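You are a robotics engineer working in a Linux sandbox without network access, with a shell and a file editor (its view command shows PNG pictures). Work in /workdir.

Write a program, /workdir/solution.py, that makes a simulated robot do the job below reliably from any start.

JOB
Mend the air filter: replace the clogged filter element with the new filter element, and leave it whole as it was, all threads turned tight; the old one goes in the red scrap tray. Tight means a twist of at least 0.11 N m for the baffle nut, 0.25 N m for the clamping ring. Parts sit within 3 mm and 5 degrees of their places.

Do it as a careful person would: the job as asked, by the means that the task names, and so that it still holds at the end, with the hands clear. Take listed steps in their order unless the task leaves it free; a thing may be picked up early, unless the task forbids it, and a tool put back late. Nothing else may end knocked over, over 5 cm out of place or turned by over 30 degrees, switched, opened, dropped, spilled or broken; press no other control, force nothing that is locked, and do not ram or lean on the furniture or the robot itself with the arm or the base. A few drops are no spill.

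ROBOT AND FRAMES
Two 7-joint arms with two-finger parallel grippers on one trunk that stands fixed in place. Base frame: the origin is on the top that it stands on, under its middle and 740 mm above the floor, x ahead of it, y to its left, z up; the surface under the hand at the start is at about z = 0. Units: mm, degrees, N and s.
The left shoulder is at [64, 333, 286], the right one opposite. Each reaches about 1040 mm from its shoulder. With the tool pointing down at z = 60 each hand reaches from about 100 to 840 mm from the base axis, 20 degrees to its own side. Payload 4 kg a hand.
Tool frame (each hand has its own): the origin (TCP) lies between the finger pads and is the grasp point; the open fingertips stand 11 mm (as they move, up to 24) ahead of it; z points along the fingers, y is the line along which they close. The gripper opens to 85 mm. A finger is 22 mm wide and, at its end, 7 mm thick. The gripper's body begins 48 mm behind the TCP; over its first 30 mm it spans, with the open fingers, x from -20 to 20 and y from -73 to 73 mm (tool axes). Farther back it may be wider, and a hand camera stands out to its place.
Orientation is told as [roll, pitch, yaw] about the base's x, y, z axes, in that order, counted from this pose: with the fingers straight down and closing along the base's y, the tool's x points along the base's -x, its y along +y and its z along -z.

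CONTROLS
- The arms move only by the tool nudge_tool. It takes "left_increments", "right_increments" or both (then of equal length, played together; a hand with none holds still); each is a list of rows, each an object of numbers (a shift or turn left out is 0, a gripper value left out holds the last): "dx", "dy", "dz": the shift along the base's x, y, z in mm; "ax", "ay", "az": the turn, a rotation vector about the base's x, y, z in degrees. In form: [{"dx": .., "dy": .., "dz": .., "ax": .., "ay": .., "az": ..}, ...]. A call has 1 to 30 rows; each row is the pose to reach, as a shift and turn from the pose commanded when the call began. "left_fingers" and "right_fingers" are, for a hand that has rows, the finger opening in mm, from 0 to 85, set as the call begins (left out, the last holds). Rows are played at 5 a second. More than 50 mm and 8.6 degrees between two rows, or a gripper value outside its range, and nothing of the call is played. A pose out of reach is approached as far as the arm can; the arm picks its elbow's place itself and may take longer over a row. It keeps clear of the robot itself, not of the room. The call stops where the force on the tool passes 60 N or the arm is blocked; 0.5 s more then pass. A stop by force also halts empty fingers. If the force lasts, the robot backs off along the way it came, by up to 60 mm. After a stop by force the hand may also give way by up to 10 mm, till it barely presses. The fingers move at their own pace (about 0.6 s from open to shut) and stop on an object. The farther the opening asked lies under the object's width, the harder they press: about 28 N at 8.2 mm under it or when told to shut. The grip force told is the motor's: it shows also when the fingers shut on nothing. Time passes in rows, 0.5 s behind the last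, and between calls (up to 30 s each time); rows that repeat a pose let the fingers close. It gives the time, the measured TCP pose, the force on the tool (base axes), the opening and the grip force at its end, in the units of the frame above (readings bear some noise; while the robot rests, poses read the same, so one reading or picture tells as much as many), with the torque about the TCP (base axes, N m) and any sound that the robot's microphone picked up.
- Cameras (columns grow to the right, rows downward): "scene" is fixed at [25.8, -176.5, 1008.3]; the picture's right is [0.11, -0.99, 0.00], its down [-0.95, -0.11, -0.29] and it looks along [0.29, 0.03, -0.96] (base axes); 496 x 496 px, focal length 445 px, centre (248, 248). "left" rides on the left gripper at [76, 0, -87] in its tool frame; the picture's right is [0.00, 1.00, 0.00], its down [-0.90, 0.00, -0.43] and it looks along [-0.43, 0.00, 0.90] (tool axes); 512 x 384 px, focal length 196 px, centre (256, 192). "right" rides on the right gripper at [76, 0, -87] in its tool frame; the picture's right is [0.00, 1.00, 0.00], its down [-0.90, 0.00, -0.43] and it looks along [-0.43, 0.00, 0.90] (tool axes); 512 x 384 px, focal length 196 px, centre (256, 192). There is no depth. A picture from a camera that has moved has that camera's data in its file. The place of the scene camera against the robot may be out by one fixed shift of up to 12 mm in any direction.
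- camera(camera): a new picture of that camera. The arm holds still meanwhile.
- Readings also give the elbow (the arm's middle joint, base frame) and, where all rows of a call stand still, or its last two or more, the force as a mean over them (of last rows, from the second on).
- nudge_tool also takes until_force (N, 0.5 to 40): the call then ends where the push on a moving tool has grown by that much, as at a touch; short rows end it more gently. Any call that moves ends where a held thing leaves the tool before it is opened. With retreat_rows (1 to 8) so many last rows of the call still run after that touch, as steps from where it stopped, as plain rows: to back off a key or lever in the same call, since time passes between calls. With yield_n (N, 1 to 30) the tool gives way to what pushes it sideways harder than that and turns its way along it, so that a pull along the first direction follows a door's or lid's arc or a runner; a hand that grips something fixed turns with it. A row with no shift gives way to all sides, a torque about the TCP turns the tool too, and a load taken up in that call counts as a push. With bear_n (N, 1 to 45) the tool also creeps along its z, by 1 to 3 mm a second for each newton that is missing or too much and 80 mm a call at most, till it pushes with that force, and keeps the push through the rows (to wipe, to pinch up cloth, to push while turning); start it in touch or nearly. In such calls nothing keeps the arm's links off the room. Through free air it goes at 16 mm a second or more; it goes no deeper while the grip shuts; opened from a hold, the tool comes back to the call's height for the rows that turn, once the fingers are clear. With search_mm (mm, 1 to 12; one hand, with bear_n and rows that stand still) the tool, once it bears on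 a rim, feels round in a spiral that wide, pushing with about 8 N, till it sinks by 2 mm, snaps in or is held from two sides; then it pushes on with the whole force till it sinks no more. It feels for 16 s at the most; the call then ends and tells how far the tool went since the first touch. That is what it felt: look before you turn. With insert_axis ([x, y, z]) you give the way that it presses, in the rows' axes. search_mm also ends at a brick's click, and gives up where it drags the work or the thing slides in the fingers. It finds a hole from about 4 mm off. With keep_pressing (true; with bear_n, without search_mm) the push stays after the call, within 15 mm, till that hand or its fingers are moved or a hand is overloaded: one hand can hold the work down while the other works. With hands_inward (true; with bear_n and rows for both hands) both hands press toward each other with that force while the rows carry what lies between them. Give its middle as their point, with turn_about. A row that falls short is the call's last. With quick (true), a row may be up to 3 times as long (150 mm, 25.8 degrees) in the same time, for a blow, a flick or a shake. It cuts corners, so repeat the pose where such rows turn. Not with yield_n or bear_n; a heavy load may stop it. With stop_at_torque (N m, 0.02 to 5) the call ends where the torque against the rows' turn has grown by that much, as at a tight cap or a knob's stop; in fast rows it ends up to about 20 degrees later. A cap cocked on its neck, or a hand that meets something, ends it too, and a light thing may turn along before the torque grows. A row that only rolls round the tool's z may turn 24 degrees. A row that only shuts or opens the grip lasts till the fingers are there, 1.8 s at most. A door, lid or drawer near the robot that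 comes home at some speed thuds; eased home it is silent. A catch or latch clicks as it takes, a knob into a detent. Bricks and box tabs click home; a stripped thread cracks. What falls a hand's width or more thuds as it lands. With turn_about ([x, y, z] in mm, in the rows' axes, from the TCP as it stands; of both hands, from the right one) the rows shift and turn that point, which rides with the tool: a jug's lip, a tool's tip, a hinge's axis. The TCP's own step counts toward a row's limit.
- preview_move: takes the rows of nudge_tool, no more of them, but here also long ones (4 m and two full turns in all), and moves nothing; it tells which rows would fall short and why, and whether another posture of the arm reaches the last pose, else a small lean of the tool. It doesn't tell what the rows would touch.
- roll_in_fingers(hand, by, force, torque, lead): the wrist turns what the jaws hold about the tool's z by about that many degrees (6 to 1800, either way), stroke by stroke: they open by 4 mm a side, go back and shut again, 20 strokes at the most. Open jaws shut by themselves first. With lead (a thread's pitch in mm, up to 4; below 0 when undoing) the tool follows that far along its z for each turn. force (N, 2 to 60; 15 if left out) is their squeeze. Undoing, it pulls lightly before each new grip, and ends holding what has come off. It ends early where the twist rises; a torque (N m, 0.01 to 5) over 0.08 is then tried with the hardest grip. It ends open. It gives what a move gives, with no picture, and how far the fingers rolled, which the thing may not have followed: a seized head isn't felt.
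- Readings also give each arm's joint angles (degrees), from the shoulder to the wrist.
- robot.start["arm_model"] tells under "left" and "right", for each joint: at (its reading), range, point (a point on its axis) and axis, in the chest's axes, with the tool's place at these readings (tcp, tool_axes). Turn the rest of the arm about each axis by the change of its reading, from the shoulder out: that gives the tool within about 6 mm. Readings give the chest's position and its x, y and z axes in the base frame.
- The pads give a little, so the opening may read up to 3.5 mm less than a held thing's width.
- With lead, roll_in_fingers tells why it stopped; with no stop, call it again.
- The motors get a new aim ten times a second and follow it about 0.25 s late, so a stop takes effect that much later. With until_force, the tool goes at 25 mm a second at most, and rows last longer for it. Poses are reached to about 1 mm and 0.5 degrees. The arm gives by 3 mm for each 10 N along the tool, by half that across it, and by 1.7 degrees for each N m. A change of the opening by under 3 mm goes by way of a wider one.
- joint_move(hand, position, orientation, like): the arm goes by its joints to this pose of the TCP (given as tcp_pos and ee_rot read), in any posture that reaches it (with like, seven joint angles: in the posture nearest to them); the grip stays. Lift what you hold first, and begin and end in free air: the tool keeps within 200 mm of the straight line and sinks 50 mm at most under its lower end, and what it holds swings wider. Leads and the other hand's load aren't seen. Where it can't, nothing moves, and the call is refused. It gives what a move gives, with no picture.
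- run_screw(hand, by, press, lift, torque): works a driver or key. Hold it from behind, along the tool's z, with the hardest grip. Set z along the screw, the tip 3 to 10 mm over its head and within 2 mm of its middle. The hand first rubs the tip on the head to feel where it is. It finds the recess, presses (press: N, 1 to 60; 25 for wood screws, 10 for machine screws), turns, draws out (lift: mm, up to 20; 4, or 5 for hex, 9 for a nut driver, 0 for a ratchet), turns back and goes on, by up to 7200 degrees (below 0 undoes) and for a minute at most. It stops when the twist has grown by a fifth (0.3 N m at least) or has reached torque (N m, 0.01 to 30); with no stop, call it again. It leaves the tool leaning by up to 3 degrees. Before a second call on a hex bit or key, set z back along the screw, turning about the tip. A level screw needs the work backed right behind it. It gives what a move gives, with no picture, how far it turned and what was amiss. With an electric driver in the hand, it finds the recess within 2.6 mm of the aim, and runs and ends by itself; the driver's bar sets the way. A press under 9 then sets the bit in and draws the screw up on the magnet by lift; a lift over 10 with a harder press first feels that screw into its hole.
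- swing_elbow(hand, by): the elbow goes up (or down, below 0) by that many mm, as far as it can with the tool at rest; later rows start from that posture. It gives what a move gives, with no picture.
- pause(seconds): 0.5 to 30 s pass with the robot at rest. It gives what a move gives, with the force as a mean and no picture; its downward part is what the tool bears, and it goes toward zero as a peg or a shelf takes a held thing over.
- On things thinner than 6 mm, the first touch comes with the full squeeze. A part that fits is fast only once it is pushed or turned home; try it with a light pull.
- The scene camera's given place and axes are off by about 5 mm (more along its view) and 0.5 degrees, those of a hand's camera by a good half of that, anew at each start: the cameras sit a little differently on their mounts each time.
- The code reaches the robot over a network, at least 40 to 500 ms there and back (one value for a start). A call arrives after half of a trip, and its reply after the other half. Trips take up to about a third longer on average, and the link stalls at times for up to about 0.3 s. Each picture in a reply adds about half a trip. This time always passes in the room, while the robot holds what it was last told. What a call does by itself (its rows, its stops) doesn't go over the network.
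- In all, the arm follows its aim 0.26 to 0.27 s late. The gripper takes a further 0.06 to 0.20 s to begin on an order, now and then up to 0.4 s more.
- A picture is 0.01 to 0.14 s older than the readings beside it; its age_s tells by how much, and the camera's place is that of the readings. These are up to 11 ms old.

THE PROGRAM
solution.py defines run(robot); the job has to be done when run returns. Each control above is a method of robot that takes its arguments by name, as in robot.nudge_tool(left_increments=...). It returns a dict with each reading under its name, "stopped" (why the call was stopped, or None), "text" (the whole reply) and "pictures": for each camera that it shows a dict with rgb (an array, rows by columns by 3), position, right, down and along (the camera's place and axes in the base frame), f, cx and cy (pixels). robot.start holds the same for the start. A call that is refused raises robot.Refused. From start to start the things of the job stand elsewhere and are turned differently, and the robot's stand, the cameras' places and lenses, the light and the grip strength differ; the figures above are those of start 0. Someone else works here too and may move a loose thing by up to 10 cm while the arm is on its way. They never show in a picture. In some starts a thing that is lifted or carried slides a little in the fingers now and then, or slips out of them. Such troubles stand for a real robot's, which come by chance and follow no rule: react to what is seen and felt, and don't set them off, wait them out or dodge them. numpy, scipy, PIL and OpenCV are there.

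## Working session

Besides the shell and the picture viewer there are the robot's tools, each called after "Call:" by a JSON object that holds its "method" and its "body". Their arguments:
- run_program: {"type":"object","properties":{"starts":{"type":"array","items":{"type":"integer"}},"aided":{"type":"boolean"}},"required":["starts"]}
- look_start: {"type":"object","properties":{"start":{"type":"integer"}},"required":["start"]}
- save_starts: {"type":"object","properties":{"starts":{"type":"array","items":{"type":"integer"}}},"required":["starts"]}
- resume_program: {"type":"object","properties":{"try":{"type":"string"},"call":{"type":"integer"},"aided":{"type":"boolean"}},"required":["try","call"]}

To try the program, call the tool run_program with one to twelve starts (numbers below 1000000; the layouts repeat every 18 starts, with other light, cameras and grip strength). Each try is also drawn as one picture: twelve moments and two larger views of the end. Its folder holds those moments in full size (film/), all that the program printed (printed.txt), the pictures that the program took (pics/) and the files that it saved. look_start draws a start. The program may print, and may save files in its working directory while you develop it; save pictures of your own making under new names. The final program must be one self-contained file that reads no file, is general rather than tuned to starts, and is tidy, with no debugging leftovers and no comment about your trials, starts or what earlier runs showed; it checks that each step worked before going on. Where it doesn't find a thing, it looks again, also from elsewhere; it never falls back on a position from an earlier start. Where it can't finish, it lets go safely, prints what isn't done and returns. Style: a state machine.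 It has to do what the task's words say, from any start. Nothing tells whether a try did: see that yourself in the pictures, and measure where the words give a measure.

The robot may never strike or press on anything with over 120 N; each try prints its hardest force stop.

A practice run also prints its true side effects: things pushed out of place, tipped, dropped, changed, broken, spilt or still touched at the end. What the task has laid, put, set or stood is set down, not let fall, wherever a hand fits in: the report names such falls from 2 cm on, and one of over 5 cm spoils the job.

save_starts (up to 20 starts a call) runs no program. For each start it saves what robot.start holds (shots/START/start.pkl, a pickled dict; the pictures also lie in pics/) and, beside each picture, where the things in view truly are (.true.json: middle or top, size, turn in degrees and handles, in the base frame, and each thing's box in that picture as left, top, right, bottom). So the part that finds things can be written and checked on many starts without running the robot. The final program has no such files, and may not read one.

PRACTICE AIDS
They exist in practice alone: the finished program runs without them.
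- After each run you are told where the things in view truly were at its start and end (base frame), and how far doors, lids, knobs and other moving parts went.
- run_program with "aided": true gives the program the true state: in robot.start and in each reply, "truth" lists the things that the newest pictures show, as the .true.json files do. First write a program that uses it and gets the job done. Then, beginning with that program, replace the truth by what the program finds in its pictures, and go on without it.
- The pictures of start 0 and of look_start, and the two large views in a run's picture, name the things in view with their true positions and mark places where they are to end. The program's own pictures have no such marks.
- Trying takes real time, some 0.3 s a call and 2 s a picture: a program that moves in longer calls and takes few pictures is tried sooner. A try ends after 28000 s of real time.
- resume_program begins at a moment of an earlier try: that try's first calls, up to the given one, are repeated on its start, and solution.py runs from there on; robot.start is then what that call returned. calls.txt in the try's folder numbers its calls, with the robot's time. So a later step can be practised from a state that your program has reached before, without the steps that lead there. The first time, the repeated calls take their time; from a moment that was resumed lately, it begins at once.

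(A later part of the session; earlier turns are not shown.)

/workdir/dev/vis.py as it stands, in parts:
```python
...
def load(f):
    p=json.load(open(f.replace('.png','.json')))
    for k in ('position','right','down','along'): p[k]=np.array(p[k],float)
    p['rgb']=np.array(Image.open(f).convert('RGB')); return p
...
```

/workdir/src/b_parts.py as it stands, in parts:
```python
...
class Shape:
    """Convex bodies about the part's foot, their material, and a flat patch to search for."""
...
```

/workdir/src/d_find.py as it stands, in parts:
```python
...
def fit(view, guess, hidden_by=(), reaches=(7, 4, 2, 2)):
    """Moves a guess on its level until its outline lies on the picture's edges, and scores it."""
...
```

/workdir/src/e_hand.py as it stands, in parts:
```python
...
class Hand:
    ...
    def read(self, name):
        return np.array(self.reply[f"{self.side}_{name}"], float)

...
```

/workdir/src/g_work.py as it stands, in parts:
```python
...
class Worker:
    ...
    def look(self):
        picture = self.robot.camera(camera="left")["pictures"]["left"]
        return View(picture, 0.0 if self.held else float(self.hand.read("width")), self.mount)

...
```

```bash
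cd /workdir; cat src/f_bench.py src/g_work.py
```

```text
# ---------------------------------------------------------------- room to move

CELL = 5.0
GRID = (120, 130, 52)
PAD_AHEAD, PAD_HALF = 12.0, 11.0


class Bench:
    """How high the strange things on the bench may be: what was never seen as bare wood counts as solid."""

    def __init__(self, plate, views, known):
        self.corner = plate.at - [280.0, 280.0, 0.0]
        cells = np.moveaxis(np.indices(GRID, np.float32), 0, -1) * CELL + self.corner.astype(np.float32)
        self.floor = cells[:, :, 0]
        votes = np.zeros(GRID, np.uint8)
        for view in views:
            bare = (view.material("bare") > 0.5) | view.mask(known + plate.bodies(), grow=3)
            bare &= ~view.mask(tower(plate.at, plate.yaw), grow=3) & (view.clear > 0)
            votes += view.sample(bare.astype(np.float32), view.project(cells)) > 0.9
        free = votes >= 2
        self.clutter = np.where(free.any(axis=2), free.argmax(axis=2), GRID[2]) * CELL
        self.clutter[self._footprint(placed([block(55.0, 75.0, 0.0, 0.0)], plate.at, plate.yaw)[0])] = 0.0

    def _footprint(self, body):
        image = np.zeros(GRID[:2], np.uint8)
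        corners = ((body - self.corner)[:, 1::-1] / CELL * 16).astype(np.int32)
        cv2.fillConvexPoly(image, cv2.convexHull(corners), 1, shift=4)
        return image > 0

    def heights(self, bodies):
        heights = self.clutter.copy()
        for body in bodies:
            under = self._footprint(body)
            heights[under] = np.maximum(heights[under], body[:, 2].max())
        return heights

    def cluttered(self, thing):
        return (self.clutter[self._footprint(np.vstack(thing.bodies()))] > 0.0).mean() > 0.5


class Space:
    """The distance from any point to the nearest obstacle."""

    def __init__(self, bench, bodies):
        self.corner = bench.corner
        self.heights = bench.heights(bodies)
        self.distance = ndimage.distance_transform_edt(np.arange(GRID[2]) * CELL >= self.heights[..., None]) * CELL

    def gaps(self, balls):
        """The free room round each ball, given as rows of x, y, z and radius."""
        where = (balls[:, :3] - self.corner).T / CELL
        return ndimage.map_coordinates(self.distance, where, order=1, mode="nearest") - CELL / 2.0 - balls[:, 3]

    def crowding(self, balls):
        return float((np.maximum(0.0, 16.0 - self.gaps(balls)) ** 2).sum() / 16.0)


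def hand_balls(pose, opening):
    """Fingers, knuckles, wrist and camera as balls."""
    half = opening / 2.0
    balls = [[80.0, 0.0, -97.0, 30.0], [0.0, 0.0, -105.0, 42.0], [0.0, 0.0, -150.0, 44.0],
             [0.0, 0.0, -210.0, 48.0], [0.0, 0.0, -270.0, 48.0]]
    for side in (-1.0, 1.0):
        balls += [[0.0, side * (half + 15.0), -26.0, 14.0], [0.0, side * (half / 2.0 + 32.0), -56.0, 22.0]]
        balls += [[x, side * (half + 3.5), z, 5.0] for x in (-6.0, 6.0) for z in (18.0, 0.0)]
    balls = np.array(balls)
    return np.c_[balls[:, :3] @ pose.axes().T + pose.at, balls[:, 3]]


def holding(part, foot, yaw, tilt=0.0):
    """The pose in which the hand holds a part that stands at foot."""
    lean = math.radians(abs(tilt))
    corner = PAD_HALF * (math.cos(lean) + math.sin(lean) - 1.0)
    pads = Pose(foot + UP * (part.pad + corner), yaw, tilt)
    return replace(pads, at=pads.at - PAD_AHEAD * pads.axes()[:, 2])


def foot_of(part, pose):
    """Where a part held in this pose has its foot."""
    return pose.at - holding(part, np.zeros(3), pose.yaw, pose.tilt).at


def load_balls(part, pose):
    """The underside of a held part, with room for it to slide down."""
    rim = np.array([heading(angle) * (part.radius - 5.0) for angle in range(0, 360, 60)] + [np.zeros(3)])
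    return np.c_[rim + foot_of(part, pose), np.full(len(rim), 5.0)]


# ---------------------------------------------------------------- looking, carrying and setting down

WRIST_BEHIND, ARM_REACH = 309.5, 727.0
TILTS = (0.0, 8.0, -8.0, 16.0, -16.0, 24.0, -24.0, 32.0, -32.0)
HOVER = 46.0
SURE = 0.55


class Worker:
    """The left hand and what it knows of the bench."""

    def __init__(self, robot):
        self.robot = robot
        self.hand, self.other = Hand(robot, "left"), Hand(robot, "right")
        self.mount = np.zeros(6)
        self.plate = self.tray = self.bench = None
        self.held, self.off_centre = None, 0.0
        self.stack = Part("bowl with its guard and ring", STACK, STACK_SEAT, 75.0, 39.8, 62.0, 70.0)
        self.nut = Part("baffle nut", NUT, NUT_SEAT, 18.5, 22.6, 42.0, 30.0)
        self.old = Part("clogged element", OLD_ELEMENT, ELEMENT_SEAT, 23.0, 25.6, 44.0, 62.0)
        self.new = Part("new element", NEW_ELEMENT, ELEMENT_SEAT, 23.0, 25.6, 44.0, 62.0, place="bench")
        self.parts = (self.stack, self.nut, self.old, self.new)

    # -- what is where

    def seat(self, part):
        return self.plate.at + UP * part.seat

    def put(self, part, place, foot=None):
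        part.place = place
        if foot is not None:
            part.seen = Sighting(part.shape, np.array(foot))

    def things(self, without=()):
        """The bodies of the filter and of the parts that stand about."""
        bodies = placed(HEAD_BODIES, self.plate.at, self.plate.yaw)
        for part in self.parts:
            if part not in without and part.place in ("filter", "bench", "tray") and part.seen:
                bodies += placed(STACK_BODIES, part.seen.at) if part.seen.shape is STACK else part.seen.bodies()
        return bodies

    def space(self, without=()):
        bodies = self.things(without) + placed([drum(68.0, 0.0, 400.0)], flat(self.other.shoulder))
        if self.tray:
            bodies += placed(TRAY_WALLS, self.tray.at, self.tray.yaw)
        return Space(self.bench, bodies)

    # -- choosing poses and ways

    def facing(self, point):
        """The yaw at which the wrist is in the middle of its range, for work at this point."""
        return bearing(self.hand.shoulder - point)

    def yaws(self, point):
        return self.facing(point) + np.arange(-150.0, 151.0, 15.0)

    def in_reach(self, pose):
        return np.linalg.norm(pose.at - WRIST_BEHIND * pose.axes()[:, 2] - self.hand.shoulder) < ARM_REACH

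    def balls(self, pose):
        if self.held:
            return np.r_[hand_balls(pose, self.held.width), load_balls(self.held, pose)]
        return hand_balls(pose, self.hand.opening)

    def ways(self, start, goal, space):
        """Ways up, across and down to goal, as lists of poses with their cost, the best first."""
        middle = self.plate.at + 100.0 * heading(self.facing(self.plate.at) - 30.0)
        found = []
        for height in np.arange(min(start.at[2], goal.at[2]), max(260.0, start.at[2] + 1.0), 15.0):
            ends = [pose.level(max(height, pose.at[2])) for pose in (start, goal)]
            for index, pose in enumerate((start, goal)):
                while not self.in_reach(ends[index]) and ends[index].at[2] > pose.at[2] + 5.0:
                    ends[index] = ends[index].raised(-5.0)
            hub = [replace(pose, at=middle + UP * height) for pose in (start, goal)]
            for extra, corners in ((0.0, ends), (25.0, [ends[0], *hub, ends[1]])):
                line = [pose for pair in zip(corners, corners[1:]) for pose in between(*pair, 15.0, 12.0)]
                if all(self.in_reach(pose) for pose in line[:-1]):
                    cost = 4.0 * max(space.crowding(self.balls(pose)) for pose in line) + extra + 0.05 * height
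                    found.append((cost, corners + [goal]))
        return [way for _, way in sorted(found, key=lambda entry: entry[0])]

    def way_to(self, goal, space, then=()):
        """The best way to goal that the arm can follow, and from there through the poses in then."""
        ways = self.ways(self.hand.aim, goal, space)
        direct, roundabout = ([way for way in ways if len(way) == size][:1] for size in (3, 5))
        for way in sorted(direct + roundabout, key=lambda way: [id(other) for other in ways].index(id(way))):
            if self.hand.can_follow(way + list(then)):
                return way
        return None

    def follow(self, way):
        corners = [self.hand.aim] + way
        step = 30.0 if self.held else 45.0
        self.hand.play([pose for pair in zip(corners, corners[1:]) for pose in between(*pair, step)] + [way[-1]])
        self.check_held()

    def travel(self, goal):
        way = self.way_to(goal, self.space())
        if way is None:
            raise Trouble("the arm finds no clear way")
        self.follow(way)

    def stances(self, part, foot, tilt, space, rise, yaws=None):
        """Poses for holding a part at foot with this lean, with their cost, the best first."""
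        found = []
        for yaw in self.yaws(foot) if yaws is None else yaws:
            pose = holding(part, foot, yaw, tilt)
            if self.in_reach(pose) and self.in_reach(pose.raised(rise)):
                cost = sum(space.crowding(hand_balls(pose.raised(up), part.opening)) for up in (0.0, rise))
                found.append((cost + 0.015 * abs(yaw - self.hand.aim.yaw), pose))
        return sorted(found, key=lambda entry: entry[0])

    def rise_for(self, part, foot):
        return part.lift if apart(foot, self.plate.at) < 1.0 else HOVER

    def grasps(self, part, targets, tilts=TILTS):
        """Ways to take a part that also let it be put at one of the targets, the best first."""
        space, foot, found = self.space(without=(part,)), part.seen.at, []
        for tilt in tilts:
            takes = self.stances(part, foot, tilt, space, self.rise_for(part, foot))
            puts = [entry for target in targets
                    for entry in self.stances(part, target, tilt, space, self.rise_for(part, target))[:1]]
            if puts:
                least = min(cost for cost, _ in puts)
                found += [(cost + least + 0.6 * abs(tilt), pose) for cost, pose in takes[:4]]
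        return [pose for _, pose in sorted(found, key=lambda entry: entry[0])]

    def free_spots(self, part):
        """Bare places on the bench near the filter with room for the hand, the best first."""
        space = self.space(without=(part,))
        ticks = np.arange(-230.0, 231.0, 10.0)
        spots = np.array([self.plate.at + [x, y, 0.0] for x in ticks for y in ticks])
        room = space.gaps(np.c_[spots, np.full(len(spots), part.radius)])
        merit = np.minimum(room, 60.0) - 0.12 * np.linalg.norm(spots - self.plate.at, axis=1)
        found = []
        for index in np.argsort(-merit):
            if room[index] > 10.0 and all(apart(spots[index], spot) > 35.0 for _, spot in found):
                stances = self.stances(part, spots[index], 0.0, space, self.stack.lift + STACK_SEAT)
                if stances:
                    found.append((stances[0][0] - merit[index], spots[index]))
            if len(found) == 8:
                break
        if not found:
            raise Trouble(f"there is no room to set the {part.name} down")
        return [spot for _, spot in sorted(found, key=lambda entry: entry[0])]

    # -- looking

    def look(self):
        picture = self.robot.camera(camera="left")["pictures"]["left"]
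        return View(picture, 0.0 if self.held else float(self.hand.read("width")), self.mount)

    def views_of(self, point):
        """Pictures of a point's surroundings, each from another side."""
        space, used = self.space(), []
        for _ in range(5):
            found = []
            for yaw in self.yaws(point)[::2]:
                for back in (0.0, 55.0, 110.0):
                    for height in (150.0, 205.0):
                        pose = Pose(flat(point) + back * heading(yaw) + UP * height, yaw,
                                    self.hand.aim.tilt if self.held else 0.0)
                        if not self.in_reach(pose):
                            continue
                        eye = pose.at + pose.axes() @ [76.0, 0.0, -87.0]
                        sight = np.linspace(point + UP * 20.0, eye, 12)[3:]
                        cost = 4.0 * space.crowding(self.balls(pose)) + space.crowding(np.c_[sight, np.full(9, 8.0)])
                        cost += 0.02 * (np.linalg.norm(pose.at - self.hand.aim.at) + abs(yaw - self.hand.aim.yaw))
                        cost += 0.05 * abs(back - 55.0) + sum(max(0.0, 70.0 - abs(yaw - old)) for old in used)
                        found.append((cost, pose))
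            for _, pose in sorted(found, key=lambda entry: entry[0])[:8]:
                way = self.way_to(pose, space)
                if way:
                    self.follow(way)
                    used.append(pose.yaw)
                    yield self.look()
                    break

    def spot(self, view, part, near, span):
        """The part, if this picture shows it on the bench near a place."""
        for found in search(view, [part.shape], flat(near), span, self.things(without=(part,))):
            if found.score > SURE and not self.bench.cluttered(found):
                return found
        return None

    def locate(self, part):
        """Finds a part that was last on the bench, looking from other sides as long as it isn't seen."""
        near = part.seen.at
        for view in self.views_of(near):
            found = self.spot(view, part, near, 130.0) or self.spot(view, part, self.plate.at, 260.0)
            if found:
                part.seen = found
                return
        raise Trouble(f"the {part.name} is not to be seen")

    def spot_tray(self, view, near, span):
        found = search(view, [TRAY], flat(near), span, self.things(without=(self.held,)), count=2)
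        return found[0] if found and found[0].score > SURE else None

    def locate_tray(self):
        near = (self.tray or self.plate).at
        for view in self.views_of(near):
            found = self.spot_tray(view, near, 260.0)
            if found:
                self.tray = found
                return
        raise Trouble("the scrap tray is not to be seen")

    # -- taking and leaving

    def check_held(self):
        if self.held and self.hand.read("width") < self.held.width - 5.0:
            raise Lost(f"the {self.held.name} slipped out of the fingers")

    def go_over(self, part, targets, tilts):
        """Brings the open hand over a part, and gives the pose for taking it."""
        self.hand.fingers(part.opening, rest=1)
        space, rise = self.space(), self.rise_for(part, part.seen.at)
        for pose in self.grasps(part, targets, tilts)[:14]:
            way = self.way_to(pose.raised(HOVER), space, then=[pose, pose.raised(rise)])
            if way:
                self.follow(way)
                return pose
        raise Trouble(f"the hand cannot get at the {part.name}")

    def close_on(self, part, pose):
        """Goes down round a part and grips it."""
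        self.hand.settle()
        if self.hand.go(pose, step=5.0, rest=1, until_force=6.0):
            raise Trouble(f"the fingers met something on their way down to the {part.name}")
        self.hand.settle()
        if abs(self.hand.fingers(part.width - 12.0) - part.width) > 3.0:
            raise Trouble(f"the fingers did not close on the {part.name}")
        self.off_centre = float((part.seen.at - foot_of(part, self.hand.measured())) @ heading(pose.yaw))

    def take_from_bench(self, part, targets, tilts=TILTS):
        """Picks a part up; a last look from close by shows whether it still is where it was seen."""
        for _ in range(5):
            self.locate(part)
            pose = self.go_over(part, targets, tilts)
            found = self.spot(self.look(), part, part.seen.at, 25.0)
            if found and apart(found.at, part.seen.at) < 5.0:
                part.seen = found
                pose = holding(part, found.at, pose.yaw, pose.tilt)
                self.hand.go(pose.raised(HOVER), rest=1)
                self.close_on(part, pose)
                self.lift(part, HOVER)
                return
            part.seen = self.spot(self.look(), part, part.seen.at, 130.0) or part.seen
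        raise Trouble(f"the {part.name} does not stay where it is seen")

    def lift(self, part, rise):
        """Raises a gripped part, gently at first in case it is still fast."""
        start = self.hand.aim
        self.held, before = part, part.place
        self.put(part, "hand")
        if self.hand.go(start.raised(10.0), step=2.5, until_force=10.0):
            self.hand.go(start, rest=1)
            self.held = None
            self.put(part, before)
            raise Trouble(f"the {part.name} does not come away")
        self.hand.go(start.raised(rise), step=10.0, rest=1)
        self.check_held()

    def bring_over(self, targets, yaws=None):
        """Carries the held part to above the first target that suits, and gives the pose for leaving it."""
        part, space = self.held, self.space()
        options = [(cost + 4.0 * rank, pose, target) for rank, target in enumerate(targets) for cost, pose in
                   self.stances(part, target, self.hand.aim.tilt, space, self.rise_for(part, target), yaws)[:4]]
        for _, pose, target in sorted(options, key=lambda entry: entry[0])[:14]:
            pose = replace(pose, at=pose.at - self.off_centre * heading(pose.yaw))
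            rise = self.rise_for(part, target)
            way = self.way_to(pose.raised(rise), space, then=[pose])
            if way:
                self.follow(way)
                return pose, target
        raise Trouble(f"the arm finds no way to carry the {part.name}")

    def lower(self, pose, early=14.0):
        """Lowers the held part until it bears, and tells how far over the pose that was."""
        self.hand.settle()
        if not self.hand.go(pose.raised(early), step=5.0, until_force=4.0):
            if not self.hand.go(pose.raised(-8.0), step=1.5, until_force=3.0):
                raise Trouble(f"nothing bears the {self.held.name}")
        self.check_held()
        return float(self.hand.read("tcp_pos")[2] - pose.at[2])

    def let_go(self, place, foot):
        part, self.held = self.held, None
        self.put(part, place, foot)
        self.hand.fingers(part.opening)
        self.hand.go(holding(part, foot, self.hand.aim.yaw, self.hand.aim.tilt).raised(HOVER), step=10.0, rest=2)

    def park(self):
        """Sets the held part down on a bare place of the bench, and sees that it stands."""
        part = self.held
        spots = self.free_spots(part)
        while spots:
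            pose, spot = self.bring_over(spots)
            if self.lower(pose) < 13.0:
                self.let_go("bench", spot)
                if not self.spot(self.look(), part, spot, 25.0):
                    self.locate(part)
                return
            self.hand.go(pose.raised(HOVER + 25.0), step=10.0)
            spots = [other for other in spots if apart(other, spot) > 50.0]
        raise Trouble(f"there is no room to set the {part.name} down")
```

```bash
cd /workdir; cat src/h_job.py src/z_run.py dev/foot.py dev/build.sh dev/lib.py
```

```text
# ---------------------------------------------------------------- the job

RING_TILT, RING_HEIGHT, RING_WIDTH, RING_PITCH = 62.0, 78.0, 59.0, 2.0
RING_STROKE = (-63.0, 2.0)
NUT_STROKE, NUT_PITCH = (15.0, 155.0), 1.0
RING_TIGHT, RING_AIM = 0.25, 0.55
NUT_TIGHT, NUT_AIM = 0.11, 0.18
SIDE_POSTURE = (50.0, -8.0, 122.0, 41.0, -60.0, 5.0)
ATTEMPTS = 4


class Job(Worker):
    """The state machine. Each state does one step, checks it, and names the next."""

    def __init__(self, robot):
        super().__init__(robot)
        self.upright_posture = None
        self.ring_rise = self.nut_rise = 0.0

    def run(self):
        state, failures = self.survey, {}
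        while state:
            try:
                state = state()
            except (Trouble, self.robot.Refused) as trouble:
                failures[state.__name__] = failures.get(state.__name__, 0) + 1
                print(f"{state.__name__}: {trouble}")
                self.make_safe(trouble)
                if failures[state.__name__] >= ATTEMPTS:
                    state = self.give_up

    def make_safe(self, trouble):
        raise trouble

    def give_up(self):
        return None

    # -- survey

    def survey(self):
        self.other.go(Pose(self.other.shoulder + [70.0, -390.0, 145.0], -45.0))
        plate = self.sight_filter()
        facing, views = self.facing(plate.at), []
        for near, ahead, height, turn in ((130.0, 70.0, 330.0, -83.0), (110.0, 40.0, 300.0, 0.0),
                                          (30.0, 0.0, 205.0, 0.0), (20.0, 0.0, 205.0, 77.0),
                                          (20.0, 0.0, 205.0, 152.0), (130.0, 10.0, 300.0, 110.0),
                                          (150.0, 170.0, 330.0, 75.0)):
            pose = Pose(plate.at + near * heading(facing) + ahead * heading(facing - 90.0) + UP * height, facing + turn)
            if self.hand.can_follow([pose]):
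                self.hand.go(pose, rest=2, fingers=85.0)
                views.append(self.look())
        if len(views) < 4:
            raise Trouble("the hand cannot look at the filter from enough sides")
        plate = next(filter(None, map(find_filter, views)), None)
        if plate is None:
            raise Trouble("the filter is not to be seen from close by")
        self.plate, self.mount = calibrate(views, plate)
        for part in (self.stack, self.nut, self.old):
            self.put(part, "filter", self.seat(part))
        best = [max((found for view in views for found in search(view, [shape], self.plate.at, 260.0, self.things())),
                    key=lambda found: found.score, default=None) for shape in (TRAY, NEW_ELEMENT)]
        self.tray, self.new.seen = (found if found and found.score > SURE else None for found in best)
        self.bench = Bench(self.plate, views, [body for found in (self.tray, self.new.seen) if found
                                               for body in found.bodies()])
        if self.tray is None:
            self.locate_tray()
        if self.new.seen is None:
            raise Trouble("the new element is not to be seen")
        return self.undo_ring

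    def sight_filter(self):
        """The filter's rough place, from the fixed camera or else from the hand's as it goes along the bench."""
        plate = find_filter(View(self.robot.camera(camera="scene")["pictures"]["scene"]))
        for y in (-120.0, 60.0, 240.0):
            for yaw in (90.0, 0.0):
                pose = Pose(np.array([300.0, y, 350.0]), yaw)
                if plate is None and self.hand.can_follow([pose]):
                    self.hand.go(pose, rest=1)
                    plate = find_filter(self.look())
        if plate is None:
            raise Trouble("the filter is not to be seen")
        return plate

    # -- the clamping ring, which the hand takes from the side

    def at_ring(self, turn, back=5.0, up=0.0):
        yaw = self.facing(self.plate.at) + turn
        return Pose(self.plate.at + back * heading(yaw) + UP * (RING_HEIGHT + self.ring_rise + up), yaw, RING_TILT)

    def over_filter(self):
        facing = self.facing(self.plate.at)
        return Pose(self.plate.at + 60.0 * heading(facing) + UP * 230.0, facing - 15.0)

    def reach_for_ring(self):
        self.travel(self.over_filter())
        self.hand.fingers(85.0, rest=1)
        self.upright_posture = self.hand.read("joint angles")
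        entry = self.at_ring(-23.0, 90.0, 125.0)
        wrist = entry.at - WRIST_BEHIND * entry.axes()[:, 2]
        self.hand.jump(entry, (-bearing(wrist - self.hand.shoulder),) + SIDE_POSTURE)
        self.hand.go(self.at_ring(-23.0, 70.0, 32.0), step=30.0, rest=1)
        self.hand.settle(1.0)
        if self.hand.go(self.at_ring(-23.0), step=5.0, rest=1, until_force=8.0):
            raise Trouble("the fingers met something on their way to the ring")
        self.hand.settle(1.0)

    def leave_ring(self):
        self.hand.fingers(80.0)
        if apart(self.hand.aim.at, self.plate.at) < 20.0:
            self.swing_round_ring(-23.0)
        self.hand.go(self.at_ring(-23.0, 70.0, 32.0), step=20.0, fingers=85.0)
        self.hand.go(self.at_ring(-23.0, 90.0, 150.0))
        self.hand.jump(self.over_filter(), self.upright_posture)
        self.upright_posture = None

    def swing_round_ring(self, turn, step=7.5, up=0.0, **options):
        start = self.hand.aim.yaw - self.facing(self.plate.at)
        turns = np.linspace(start, turn, max(1, math.ceil(abs(turn - start) / step)) + 1)[1:]
        return self.hand.play([self.at_ring(value, up=up) for value in np.r_[turns, turn]], **options)

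    def grip_ring(self, turn):
        self.hand.fingers(75.0, rest=2)
        self.swing_round_ring(turn)
        if abs(self.hand.fingers(RING_WIDTH - 10.0) - RING_WIDTH) > 3.5:
            raise Trouble("the fingers did not close on the ring")

    def is_fast(self, pull=5.0):
        """Whether what the fingers grip holds against a light pull upward."""
        start = self.hand.aim
        self.hand.go(start, rest=1)
        fast = self.hand.go(start.raised(pull), step=1.0, rest=2, until_force=6.0)
        self.hand.go(start, step=3.0, rest=1)
        return fast

    def undo_ring(self):
        self.reach_for_ring()
        low, high = RING_STROKE
        for _ in range(30):
            self.grip_ring(low)
            self.ring_rise = min(6.5, self.ring_rise + RING_PITCH * (high - low) / 360.0)
            self.swing_round_ring(high, step=6.0)
            if self.ring_rise > 4.5 and not self.is_fast():
                self.leave_ring()
                return self.remove_stack
        raise Trouble("the ring does not come off its thread")

    def tighten_ring(self):
        self.reach_for_ring()
        low, high = RING_STROKE
        for _ in range(30):
            self.grip_ring(high)
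            self.ring_rise = max(0.0, self.ring_rise - RING_PITCH * (high - low) / 360.0)
            if self.swing_round_ring(low, step=5.0, up=-0.4, stop_at_torque=0.25) and self.ring_rise < 3.0:
                if self.draw_ring_tight():
                    break
        else:
            raise Trouble("the ring does not come tight")
        self.leave_ring()
        return self.finish

    def draw_ring_tight(self):
        """Turns on in small steps while the twist grows. False if the ring only was stiff for a moment."""
        low, high = RING_STROKE
        self.grip_ring((low + high) / 2.0)
        zero, twist = self.hand.twist(self.plate.at), 0.0
        for turn in np.arange((low + high) / 2.0, low, -2.5)[1:]:
            self.swing_round_ring(turn)
            twist = zero - self.hand.twist(self.plate.at, 3)
            if abs(twist) > RING_AIM:
                break
        print("ring twist", twist, zero)
        return abs(twist) > 1.5 * RING_TIGHT

    # -- the baffle nut, which the hand takes from above

    def at_nut(self, turn, up=0.0):
        foot = self.seat(self.nut) + UP * (self.nut_rise + up)
        return holding(self.nut, foot, self.facing(self.plate.at) + turn)

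    def grip_nut(self, turn):
        self.hand.fingers(36.0, rest=1)
        self.hand.go(self.at_nut(turn), turn=20.0, rest=1)
        self.hand.settle(0.9, tries=2)
        if abs(self.hand.fingers(self.nut.width - 12.0) - self.nut.width) > 3.0:
            raise Trouble("the fingers did not close on the baffle nut")

    def remove_nut(self):
        low, high = NUT_STROKE
        self.hand.fingers(self.nut.opening, rest=1)
        self.travel(self.at_nut(low, HOVER))
        self.close_on(self.nut, self.at_nut(low))
        for _ in range(26):
            self.nut_rise = min(6.5, self.nut_rise + NUT_PITCH * (high - low) / 360.0)
            self.hand.go(self.at_nut(high), turn=15.0, rest=1)
            if self.nut_rise > 4.5 and not self.is_fast():
                break
            self.grip_nut(low)
        else:
            raise Trouble("the baffle nut does not come off its thread")
        self.off_centre = 0.0
        self.lift(self.nut, self.nut.lift - self.nut_rise)
        self.park()
        return self.scrap_old

    def start_nut(self):
        low, high = NUT_STROKE
        self.take_from_bench(self.nut, [self.seat(self.nut)], tilts=(0.0,))
        pose, _ = self.bring_over([self.seat(self.nut)], yaws=[self.facing(self.plate.at) + high])
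        over = self.lower(pose.raised(self.nut_rise), early=16.0)
        print("nut over", over)
        start = self.hand.aim
        self.hand.go(replace(start.raised(-1.2), yaw=start.yaw - (high - low)), turn=10.0, rest=1)
        self.nut_rise -= NUT_PITCH * (high - low) / 360.0
        if not self.is_fast():
            raise Trouble("the baffle nut does not take the thread")
        self.held = None
        self.put(self.nut, "filter", self.seat(self.nut))
        return self.tighten_nut

    def tighten_nut(self):
        low, high = NUT_STROKE
        for _ in range(26):
            self.grip_nut(high)
            self.nut_rise = max(0.0, self.nut_rise - NUT_PITCH * (high - low) / 360.0)
            if self.hand.go(self.at_nut(low, -0.4), turn=10.0, rest=1, stop_at_torque=0.1) and self.nut_rise < 2.5:
                if self.draw_nut_tight():
                    break
        else:
            raise Trouble("the baffle nut does not come tight")
        self.hand.fingers(self.nut.opening)
        self.hand.go(self.hand.aim.raised(HOVER), step=15.0)
        return self.fit_stack

    def draw_nut_tight(self):
        low, high = NUT_STROKE
        middle = (low + high) / 2.0
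        self.grip_nut(middle)
        zero, twists = self.hand.twist(self.plate.at, 10), []
        for turn in np.arange(middle, middle - 45.0, -3.0)[1:]:
            self.hand.go(self.at_nut(turn), rest=1)
            twists.append(self.hand.twist(self.plate.at) - zero)
            if twists[-1] > NUT_AIM:
                break
        print("nut twist", np.round(twists, 2), zero)
        return np.mean(twists[-2:]) > 1.2 * NUT_TIGHT

    # -- the parts that are only lifted and set down

    def take_from_filter(self, part, targets):
        self.close_on(part, self.go_over(part, targets, TILTS))
        self.lift(part, part.lift)

    def remove_stack(self):
        self.take_from_filter(self.stack, self.free_spots(self.stack)[:3])
        self.park()
        return self.remove_nut

    def tray_spots(self):
        towards = heading(self.facing(self.tray.at))
        return [self.tray.at + UP * TRAY_FLOOR + shift * towards for shift in (0.0, 12.0)]

    def scrap_old(self):
        self.locate_tray()
        self.take_from_filter(self.old, self.tray_spots())
        for _ in range(5):
            pose, spot = self.bring_over(self.tray_spots())
            found = self.spot_tray(self.look(), self.tray.at, 130.0)
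            if found and apart(found.at, self.tray.at) < 7.0:
                break
            self.locate_tray()
        else:
            raise Trouble("the scrap tray does not stay where it is seen")
        if self.lower(pose) > 13.0:
            raise Trouble("the clogged element does not reach the tray's floor")
        self.let_go("tray", spot)
        return self.fit_new

    def fit_new(self):
        self.take_from_bench(self.new, [self.seat(self.new)])
        pose, seat = self.bring_over([self.seat(self.new)])
        if self.lower(pose) > 13.0:
            raise Trouble("the new element does not go down to its seat")
        self.let_go("filter", seat)
        print("new", fit(self.look(), self.new.seen))
        return self.start_nut

    def fit_stack(self):
        self.take_from_bench(self.stack, [self.seat(self.stack)])
        pose, seat = self.bring_over([self.seat(self.stack)])
        print("stack over", self.lower(pose, early=22.0))
        self.let_go("filter", seat)
        self.look()
        return self.tighten_ring

    def finish(self):
        self.look()
        return None


def run(robot):
    Job(robot).run()


# ---- dev logging
_run = run
def run(robot):
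    import sys, traceback, time, builtins
    log = open('log.txt', 'w')
    last = {}
    class Proxy:
        start = robot.start; Refused = robot.Refused; n = 0
        def __getattr__(self, name):
            def call(**kw):
                who = [f.name for f in traceback.extract_stack()[:-1] if f.name not in ('run', '_nudge', 'play', 'go', '<module>', 'call', '<lambda>')]
                who = '>'.join(who[-4:]); t = time.time(); Proxy.n += 1
                try: r = getattr(robot, name)(**kw)
                except Exception as e:
                    print(Proxy.n, who, name, 'REFUSED', e, file=log, flush=True); raise
                if name == 'preview_move':
                    if 'short' in r['text']: print(Proxy.n, who, 'preview', r['text'][:170], file=log, flush=True)
                    return r
                ch = []
                for x in r.get('truth', []):
                    if 'centre' in x and any(k in x['name'] for k in ('filter', 'nut', 'ring', 'guard', 'scrap')):
                        v = [*x['centre'], x['yaw'], x['tilt']]
                        if last.get(x['name']) != v: ch.append(x['name'].split()[0][:4] + x['name'].split()[-1][:4] + str([int(a) for a in v]).replace(' ', '')); last[x['name']] = v
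                if name == 'camera':
                    print(Proxy.n, who, 'PIC', *ch, file=log, flush=True); return r
                ex = [l[:130] for l in r['text'].split('\n') if not l.startswith(('left_', 'right', 'chest', 'time_s', 'left joints'))]
                print(Proxy.n, r['time_s'], who, r['left_tcp_pos'], r['left_ee_rot'], 'w', r['left_width'], 'F', r['left_force'], 'Tz', r['left_ft_torque'][2], *ch, *(ex if name != 'camera' else ['PIC']), file=log, flush=True)
                return r
            return call
    globals()['print'] = lambda *a, **k: (builtins.print(*a, **k), None if 'file' in k else builtins.print('##', *a, file=log, flush=True))
    _run(Proxy())
#!/bin/bash
cd /workdir
if [ "$1" = final ]; then cat src/*.py > solution.py; else cat src/*.py ${1:-} dev/foot.py > solution.py; fi
python3 -c "import ast;ast.parse(open('/workdir/solution.py').read())" && wc -l solution.py
import sys,glob,json,pickle,os
from PIL import Image,ImageDraw
exec(''.join(open(f).read() for f in sorted(glob.glob('/workdir/src/*.py'))))
sys.path.insert(0,'/workdir/dev'); import vis
np.set_printoptions(precision=2,suppress=True,linewidth=200)
def truth0(i,name):
    for cam in ('scene','left','right'):
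        for t in json.load(open(f'/workdir/shots/{i%18}/pics/000_{cam}.true.json'))['things']:
            if t['name']==name: return t
FY={i:truth0(i,'clamping ring')['centre'][1] for i in range(18)}
def tile(v,centre,half,s,dots=()):
    u0,v0=int(centre[0]-half),int(centre[1]-half)
    im=Image.fromarray(v.rgb.astype(np.uint8)).crop((u0,v0,u0+2*half,v0+2*half)).resize((2*half*s,2*half*s),Image.BICUBIC); d=ImageDraw.Draw(im)
    for uv,col in dots:
        for a in (np.reshape(uv,(-1,2))+0.5-[u0,v0])*s: d.rectangle([a[0]-.5,a[1]-.5,a[0]+.5,a[1]+.5],fill=col)
    return im
def sheet(ims,cols,out='/tmp/m.png'):
    w=max(i.width for i in ims);h=max(i.height for i in ims)
    W=Image.new('RGB',(w*cols,h*((len(ims)+cols-1)//cols)))
    for k,i in enumerate(ims): W.paste(i,(w*(k%cols),h*(k//cols)))
    W.save(out)
```

```bash
cd /workdir; ls runs/018_start0 | head -20; ls -la --time-style=full-iso runs/018_start0 | head; tail -5 runs/018_start0/calls.txt | cut -c1-200; sed -i "s/'<module>', 'call', '<lambda>')/'<module>', 'call', '<lambda>', '_run_module_as_main', '_run_code', 'main')/" dev/foot.py; grep -v '^ ' runs/018_start0/log.txt | tail -22 | sed 's/, /,/g; s/_run_module_as_main>//; s/_run_code>//' | cut -c1-230
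```

```text
calls.txt
film
film.png
log.txt
pics
printed.txt
solution.py
total 1308
drwxr-xr-x  4 agent agent    4096 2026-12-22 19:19:47.284191905 +0000 .
drwxr-xr-x 45 agent agent    4096 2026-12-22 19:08:14.996162706 +0000 ..
-rw-r--r--  1 agent agent    6834 1970-01-01 00:00:00.000000000 +0000 calls.txt
drwxr-xr-x  2 agent agent    4096 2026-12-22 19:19:47.176191901 +0000 film
-rw-r--r--  1 agent agent 1178013 1970-01-01 00:00:00.000000000 +0000 film.png
-rw-r--r--  1 agent agent   52517 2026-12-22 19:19:20.550974181 +0000 log.txt
drwxr-xr-x  2 agent agent    4096 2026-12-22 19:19:05.808294126 +0000 pics
-rw-r--r--  1 agent agent   14581 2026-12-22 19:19:20.550974181 +0000 printed.txt
-rw-r--r--  1 agent agent   58910 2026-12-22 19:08:15.001774143 +0000 solution.py
302 532.7 s nudge_tool
303 534.2 s nudge_tool
304 535.8 s nudge_tool
305 536.1 s preview_move
306 539.3 s nudge_tool
282 take_from_bench>locate>views_of>look PIC
283 511.5 start_nut>take_from_bench>go_over>fingers [267.7,-222.6,150.1] [-0.3,0.0,-153.8] w 42.0 F [-0.3,0.3,0.0] Tz 0.01
285 515.4 start_nut>take_from_bench>go_over>follow [319.8,-200.5,76.6] [-0.3,-0.1,116.2] w 42.0 F [-0.6,-0.4,-0.9] Tz 0.03 baffnut[239,-157,10,-147,0]
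286 start_nut>take_from_bench>look PIC
287 start_nut>take_from_bench>look PIC
289 518.1 take_from_bench>locate>views_of>follow [295.7,-152.1,151.5] [-0.3,-0.1,116.3] w 42.0 F [-0.1,0.6,0.0] Tz 0.01
290 take_from_bench>locate>views_of>look PIC
291 519.3 start_nut>take_from_bench>go_over>fingers [295.6,-152.0,151.4] [-0.3,-0.1,116.3] w 42.0 F [-0.3,-0.9,0.0] Tz -0.03
293 521.4 start_nut>take_from_bench>go_over>follow [238.2,-157.6,77.8] [-0.1,-0.1,95.3] w 42.0 F [0.4,-0.7,-0.6] Tz 0.02
294 start_nut>take_from_bench>look PIC
295 522.9 start_nut>take_from_bench [238.3,-157.7,78.1] [-0.1,-0.1,95.3] w 42.0 F [-0.4,-0.4,-0.2] Tz 0.0
296 523.9 start_nut>take_from_bench>close_on>settle [239.5,-157.3,75.7] [-0.1,-0.1,95.3] w 42.0 F [0.7,0.5,-0.1] Tz -0.01
297 525.0 start_nut>take_from_bench>close_on>settle [239.5,-156.5,75.9] [-0.1,-0.1,95.3] w 42.0 F [0.2,-0.3,-0.7] Tz 0.01
298 526.0 start_nut>take_from_bench>close_on>settle [238.3,-156.5,76.9] [-0.1,0.4,95.3] w 42.0 F [-0.9,-0.7,-0.8] Tz 0.0
299 527.1 start_nut>take_from_bench>close_on>settle [238.1,-156.4,76.1] [0.2,0.1,95.0] w 42.0 F [-0.3,-0.6,0.8] Tz -0.01
300 528.1 start_nut>take_from_bench>close_on>settle [239.3,-158.2,77.5] [0.2,0.2,95.0] w 42.0 F [1.2,0.1,-0.3] Tz -0.04
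301 531.0 start_nut>take_from_bench>close_on [239.4,-157.0,30.4] [0.2,0.1,95.0] w 42.0 F [-0.3,-0.1,0.4] Tz 0.0
302 532.7 start_nut>take_from_bench>close_on>fingers [239.4,-157.1,30.6] [0.2,0.2,95.0] w 22.8 F [0.5,0.5,0.2] Tz 0.02
303 534.2 start_nut>take_from_bench>lift [238.8,-157.7,40.9] [0.2,0.2,95.0] w 22.8 F [-0.4,-0.4,0.1] Tz -0.01 baffnut[239,-158,21,-147,0]
304 535.8 start_nut>take_from_bench>lift [239.7,-157.0,75.8] [0.2,0.2,95.0] w 22.8 F [0.4,0.1,-0.7] Tz 0.02 baffnut[240,-157,55,-147,0]
306 539.3 start_nut>bring_over>follow [223.7,-194.9,167.1] [0.3,-0.2,161.3] w 10.6 F [0.4,0.1,-0.4] Tz 0.01 baffnut[243,-132,10,103,180] heard: thud stopped in row 13 (left hand): the held thing left the tool; the commanded pose i
## start_nut: the part slipped out of the fingers
```

View /workdir/start0/pics/000_scene.png

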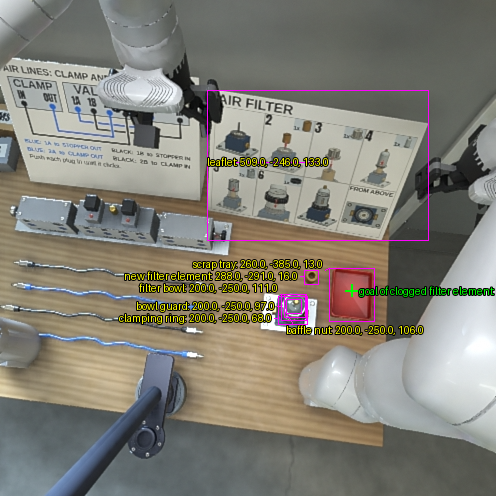

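```bash
cd /workdir; cat > dev/foot.py <<'EOF'


# ---- dev logging
_run = run
RESUME = globals().get('RESUME')
def run(robot):
    import sys, traceback, time, builtins, pickle, io, base64, zlib
    log = open('log.txt', 'w')
    last = {}
    SKIP = ('run', '_nudge', 'play', 'go', '<module>', 'call', '<lambda>', '_run_module_as_main', '_run_code', 'main', 'wrapped', '<genexpr>')
    def f1(v): return str([round(float(a), 1) for a in v]).replace(' ', '')
    class Proxy:
        start = robot.start; Refused = robot.Refused; n = RESUME[2] if RESUME else 0
        def __getattr__(self, name):
            def call(**kw):
                who = [f.name for f in traceback.extract_stack()[:-1] if f.name not in SKIP]
                who = '>'.join(who[-3:]); Proxy.n += 1
                try: r = getattr(robot, name)(**kw)
                except Exception as e:
                    print(Proxy.n, who, name, 'REFUSED', e, file=log, flush=True); raise
                if name == 'preview_move':
                    if 'short' in r['text']: print(Proxy.n, who, 'preview', r['text'][:150], file=log, flush=True)
                    return r
                ch = []
                for x in r.get('truth', []):
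                    if 'centre' in x and any(k in x['name'] for k in ('filter', 'nut', 'ring', 'guard', 'scrap')):
                        v = [int(a) for a in (*x['centre'], x['yaw'], x['tilt'])]
                        if last.get(x['name']) != v: ch.append(x['name'].split()[0][:3] + x['name'].split()[-1][:3] + str(v).replace(' ', '')); last[x['name']] = v
                if name == 'camera':
                    print(Proxy.n, who, 'PIC', *ch, file=log, flush=True); return r
                ex = [l[:90] for l in r['text'].split('\n') if not l.startswith(('left_', 'right', 'chest', 'time_s', 'left joints', ' '))]
                print(Proxy.n, int(r['time_s']), who, f1(r['left_tcp_pos']), f1(r['left_ee_rot']), 'w', r['left_width'], 'F', f1(r['left_force']), 'Tz', r['left_ft_torque'][2], *ch, *ex, file=log, flush=True)
                return r
            return call
    globals()['print'] = lambda *a, **k: (builtins.print(*a, **k), None if 'file' in k else builtins.print('##', *a, file=log, flush=True))
    globals()['note'] = lambda *a: builtins.print('##', *a, file=log, flush=True)
    proxy = Proxy()
    names = {id(v): k for k, v in globals().items() if isinstance(v, (Shape, type)) and getattr(v, '__module__', Shape.__module__) == Shape.__module__}
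    class P(pickle.Pickler):
        def persistent_id(self, o): return 'robot' if o is proxy else names.get(id(o))
    class U(pickle.Unpickler):
        def persistent_load(self, k): return proxy if k == 'robot' else globals()[k]
    def checkpoint(name):
        plain = getattr(Job, name)
        def wrapped(self):
            note('STATE', name, 'after call', Proxy.n)
            keep = self.hand.reply, self.other.reply
            self.hand.reply, self.other.reply = ({k: v for k, v in r.items() if k not in ('pictures', 'truth', 'arm_model')} for r in keep)
            try:
                b = io.BytesIO(); P(b).dump(self); open(f'state_{Proxy.n}_{name}.pkl', 'wb').write(zlib.compress(b.getvalue()))
            except Exception as e: note('no checkpoint', e)
            self.hand.reply, self.other.reply = keep
            return plain(self)
        wrapped.__name__ = name
        setattr(Job, name, wrapped)
    for name in ('survey', 'undo_ring', 'remove_stack', 'remove_nut', 'undo_nut', 'scrap_old', 'fit_new', 'start_nut', 'tighten_nut', 'fit_stack', 'tighten_ring', 'finish', 'recover', 'give_up'):
        if hasattr(Job, name): checkpoint(name)
    try:
        if RESUME:
            job = U(io.BytesIO(zlib.decompress(base64.b64decode(RESUME[0])))).load()
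            if 'patch_job' in globals(): patch_job(job)
            job.survey = getattr(job, RESUME[1])
            job.run()
        else:
            _run(proxy)
    except Exception:
        note(traceback.format_exc()); raise
EOF
cat > dev/resume.sh <<'EOF'
#!/bin/bash
# resume.sh runs/NNN/state_N_name.pkl [override.py]
cd /workdir
b=$(basename $1 .pkl); n=$(echo $b | cut -d_ -f2); name=$(echo $b | cut -d_ -f3-)
( echo; echo "RESUME = ('$(base64 -w0 $1)', '$name', $n)"; [ -n "$2" ] && cat $2 ) > /tmp/resume_part.py
dev/build.sh /tmp/resume_part.py; echo "try $(basename $(dirname $1)) call $n"
EOF
chmod +x dev/resume.sh
cat > dev/lg <<'EOF'
#!/bin/bash
# lg RUN [from] [to] : compact log
f=$(ls -d /workdir/runs/$1*/ | head -1)log.txt
awk -v a=${2:-0} -v b=${3:-99999} '{ if ($1+0>0) n=$1+0; if (n>=a && n<=b) print }' $f | cut -c1-${W:-190}
EOF
chmod +x dev/lg
python3 - <<'EOF'
import re
p='/workdir/src/h_job.py'; s=open(p).read()
s=s.replace('''        print("new", fit(self.look(), self.new.seen))\n''','''        found = fit(self.look(), self.new.seen)
        print("new", found.at, found.score)\n''')
open(p,'w').write(s)
EOF
dev/build.sh
```

```text
1306 solution.py
```

Call:
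{"method": "run_program", "body": {"starts": [1,3], "aided": true}}

```text
start 1: the program crashed; ended at 24 s after 23 calls; force stops 0; side effects: none; picture: runs/019_start1/film.png
truly, at the start (base frame, mm): new filter element middle [299.0, -264.0, 16.0], turned 162.0 degrees; filter bowl middle [200.0, -250.0, 111.0], turned -90.0 degrees; bowl guard middle [200.0, -250.0, 97.0], turned -90.0 degrees; baffle nut middle [200.0, -250.0, 106.0], turned -90.0 degrees; clamping ring middle [200.0, -250.0, 68.0], turned -90.0 degrees; clogged filter element middle [200.0, -250.0, 80.0], turned -90.0 degrees; red scrap tray top [260.0, -385.0, 4.0], turned -90.0 degrees; leaflet middle [518.0, -241.0, 133.0], turned -90.0 degrees; scrap tray middle [260.0, -385.0, 13.0], turned -90.0 degrees; piping chart middle [544.0, 200.0, 133.0], turned -90.0 degrees; black tube plug middle [241.0, -44.0, 7.0], turned -90.0 degrees
truly, at the end (base frame, mm): new filter element middle [299.0, -264.0, 16.0], turned 162.0 degrees; filter bowl middle [200.0, -250.0, 111.0], turned -90.0 degrees; bowl guard middle [200.0, -250.0, 97.0], turned -90.0 degrees; baffle nut middle [200.0, -250.0, 106.0], turned -90.0 degrees; clamping ring middle [200.0, -250.0, 68.0], turned -90.0 degrees; red scrap tray top [260.0, -385.0, 4.0], turned -90.0 degrees; black tube plug middle [241.0, -44.0, 7.0], turned -90.0 degrees; leaflet middle [518.0, -241.0, 133.0], turned -90.0 degrees; blue tube plug middle [189.0, -53.0, 7.0], turned -90.0 degrees; black tube plug middle [137.0, -41.0, 7.0], turned -90.0 degrees; blue tube plug middle [85.0, -51.0, 7.0], turned -90.0 degrees; piping chart middle [544.0, 200.0, 133.0], turned -90.0 degrees
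survey: the views of the filter do not agree
Traceback (most recent call last):
  File "solution.py", line 1304, in run
    _run(proxy)
    ~~~~^^^^^^^
  File "solution.py", line 1239, in run
    Job(robot).run()
    ~~~~~~~~~~~~~~^^
  File "solution.py", line 965, in run
    self.make_safe(trouble)
    ~~~~~~~~~~~~~~^^^^^^^^^
  File "solution.py", line 970, in make_safe
    raise trouble
  File "solution.py", line 961, in run
    state = state()
  File "solution.py", line 1292, in wrapped
    return plain(self)
  File "solution.py", line 994, in survey
    self.plate, self.mount = calibrate(views, plate)
                             ~~~~~~~~~^^^^^^^^^^^^^^
  File "solution.py", line 383, in calibrate
    raise Trouble("the views of the filter do not agree")
<run_path>.Trouble: the views of the filter do not agree

start 3: the program crashed; ended at 2490 s after 1757 calls; force stops 0; side effects: filter baffle is still touched; picture: runs/019_start3/film.png
truly, at the start (base frame, mm): new filter element middle [172.0, -130.0, 16.0], turned -137.0 degrees; filter bowl middle [200.0, -250.0, 111.0], turned -90.0 degrees; bowl guard middle [200.0, -250.0, 97.0], turned -90.0 degrees; baffle nut middle [200.0, -250.0, 106.0], turned -90.0 degrees; clamping ring middle [200.0, -250.0, 68.0], turned -90.0 degrees; clogged filter element middle [200.0, -250.0, 80.0], turned -90.0 degrees; red scrap tray top [260.0, -385.0, 4.0], turned -90.0 degrees; leaflet middle [516.0, -252.0, 133.0], turned -91.0 degrees; scrap tray middle [260.0, -385.0, 13.0], turned -90.0 degrees; piping chart middle [544.0, 200.0, 133.0], turned -90.0 degrees
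truly, at the end (base frame, mm): new filter element middle [200.0, -251.0, 80.0], turned -140.0 degrees; filter bowl middle [330.0, -250.0, 51.0], turned -94.0 degrees; bowl guard middle [330.0, -250.0, 37.0], turned -94.0 degrees; baffle nut middle [200.0, -250.0, 106.0], turned 6.0 degrees; clamping ring middle [330.0, -250.0, 10.0], turned -60.0 degrees; clogged filter element middle [260.0, -387.0, 20.0], turned 2.0 degrees; red scrap tray top [260.0, -385.0, 4.0], turned -90.0 degrees; scrap tray middle [260.0, -385.0, 13.0], turned -90.0 degrees; blue tube plug middle [189.0, -53.0, 7.0], turned -90.0 degrees; black tube plug middle [137.0, -41.0, 7.0], turned -90.0 degrees; blue tube plug middle [85.0, -51.0, 7.0], turned -90.0 degrees; leaflet middle [516.0, -252.0, 133.0], turned -91.0 degrees; leaflet middle [419.0, -170.0, -197.0], turned -90.0 degrees
new [ 200.20401301 -250.94088667   64.        ] 0.854080718982948
nut over -0.12222222222223422
nut twist [ 0.02  0.03  0.02  0.04  0.04  0.03  0.01 -0.03 -0.04 -0.06 -0.02  0.01
  0.03 -0.01] 0.02377506196293901
nut twist [ 0.02  0.01  0.06  0.09  0.09  0.14  0.14  0.08  0.09  0.09  0.04  0.02
 -0.    0.01] -0.03608620816967051
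nut twist [ 0.   -0.   -0.06 -0.06  0.02  0.1   0.08  0.08  0.06  0.05 -0.02 -0.02
 -0.02 -0.04] 0.003612999851977227
nut twist [-0.01 -0.01 -0.04 -0.01 -0.    0.06  0.1   0.1   0.07  0.04 -0.01 -0.
 -0.04 -0.07] -0.008017400032113067
nut twist [ 0.02 -0.01 -0.02 -0.05  0.    0.11  0.14  0.1   0.06  0.05  0.03  0.01
 -0.03 -0.07] -0.014171231934388042
nut twist [ 0.   -0.04 -0.03 -0.05 -0.    0.06  0.11  0.06  0.07  0.05  0.01 -0.04
 -0.06 -0.05] 0.01481780795131074
nut twist [-0.02 -0.05 -0.06 -0.03  0.01  0.03  0.1   0.09  0.03  0.05  0.   -0.05
 -0.07 -0.08] 0.013147263429003181
nut twist [-0.02 -0.01 -0.05 -0.09 -0.04  0.05  0.06  0.08  0.02  0.02  0.01 -0.05
 -0.05 -0.07] 0.025913645954774255
nut twist [-0.01 -0.02 -0.02 -0.08 -0.    0.05  0.13  0.13  0.09  0.06 -0.03 -0.
 -0.03 -0.05] -0.00018690638640504265
nut twist [ 0.02 -0.04 -0.03 -0.07  0.01  0.06  0.1   0.09  0.08  0.04  0.01 -0.01
 -0.06 -0.05] 0.007708493982545967
nut twist [ 0.   -0.03 -0.07 -0.11 -0.04  0.02  0.07  0.07  0.05  0.02 -0.02 -0.02
 -0.06 -0.08] 0.03126832333231566
nut twist [ 0.   -0.03 -0.05 -0.07 -0.04  0.03  0.08  0.08  0.06  0.02  0.01 -0.01
 -0.03 -0.09] 0.01933968083801762
tighten_nut: the baffle nut does not come tight
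Traceback (most recent call last):
  File "solution.py", line 1304, in run
    _run(proxy)
    ~~~~^^^^^^^
  File "solution.py", line 1239, in run
    Job(robot).run()
    ~~~~~~~~~~~~~~^^
  File "solution.py", line 965, in run
    self.make_safe(trouble)
    ~~~~~~~~~~~~~~^^^^^^^^^
  File "solution.py", line 970, in make_safe
    raise trouble
  File "solution.py", line 961, in run
    state = state()
  File "solution.py", line 1292, in wrapped
    return plain(self)
  File "solution.py", line 1166, in tighten_nut
    raise Trouble("the baffle nut does not come tight")
<run_path>.Trouble: the baffle nut does not come tight
```

```bash
ls /workdir/runs | tail -4
```

```text
017_start0
018_start0
019_start1
019_start3
```

```bash
cd /workdir; ls -la --time-style=full-iso runs/019_start1 runs/019_start3 | cut -c24-; grep '^## STATE' runs/019_start3/log.txt; for n in $(grep '^## STATE' runs/019_start3/log.txt | awk '{print $NF}'); do grep "^$n " runs/019_start3/calls.txt; done
```

```text
nt   4096 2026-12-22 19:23:02.048200120 +0000 .
nt   4096 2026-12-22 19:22:29.384198742 +0000 ..
nt    447 1970-01-01 00:00:00.000000000 +0000 calls.txt
nt   4096 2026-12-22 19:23:02.036200119 +0000 film
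nt 908325 1970-01-01 00:00:00.000000000 +0000 film.png
nt   1866 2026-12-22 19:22:55.832199858 +0000 log.txt
nt   4096 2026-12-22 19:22:55.108395854 +0000 pics
nt   1043 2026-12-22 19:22:55.836199858 +0000 printed.txt
nt  60910 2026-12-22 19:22:29.392766941 +0000 solution.py
nt   1467 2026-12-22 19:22:31.255289563 +0000 state_0_survey.pkl



nt    4096 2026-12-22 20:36:11.292385251 +0000 .
nt    4096 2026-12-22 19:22:29.384198742 +0000 ..
nt   36509 1970-01-01 00:00:00.000000000 +0000 calls.txt
nt    4096 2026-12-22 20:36:11.056385241 +0000 film
nt 1171130 1970-01-01 00:00:00.000000000 +0000 film.png
nt  193546 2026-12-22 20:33:48.715128708 +0000 log.txt
nt    4096 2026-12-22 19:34:31.874521699 +0000 pics
nt    2406 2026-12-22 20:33:48.716379237 +0000 printed.txt
nt   60910 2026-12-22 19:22:29.144986603 +0000 solution.py
nt    1474 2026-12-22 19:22:31.246637047 +0000 state_0_survey.pkl
nt   43026 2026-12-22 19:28:19.356213503 +0000 state_118_remove_stack.pkl
nt   43120 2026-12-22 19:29:18.352215992 +0000 state_139_remove_nut.pkl
nt   43126 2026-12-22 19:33:00.536225363 +0000 state_236_scrap_old.pkl
nt   43056 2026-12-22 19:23:00.048200036 +0000 state_23_undo_ring.pkl
nt   43132 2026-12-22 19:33:42.100227116 +0000 state_257_fit_new.pkl
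nt   43100 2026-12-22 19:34:22.928228838 +0000 state_285_start_nut.pkl
nt   43071 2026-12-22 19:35:05.720230643 +0000 state_308_tighten_nut.pkl
## STATE survey after call 0
## STATE undo_ring after call 23
## STATE remove_stack after call 118
## STATE remove_nut after call 139
## STATE scrap_old after call 236
## STATE fit_new after call 257
## STATE start_nut after call 285
## STATE tighten_nut after call 308
23 26.2 s camera
118 243.0 s joint_move
139 276.4 s camera
236 468.3 s camera
257 507.0 s nudge_tool
285 545.1 s camera
308 583.9 s nudge_tool
```

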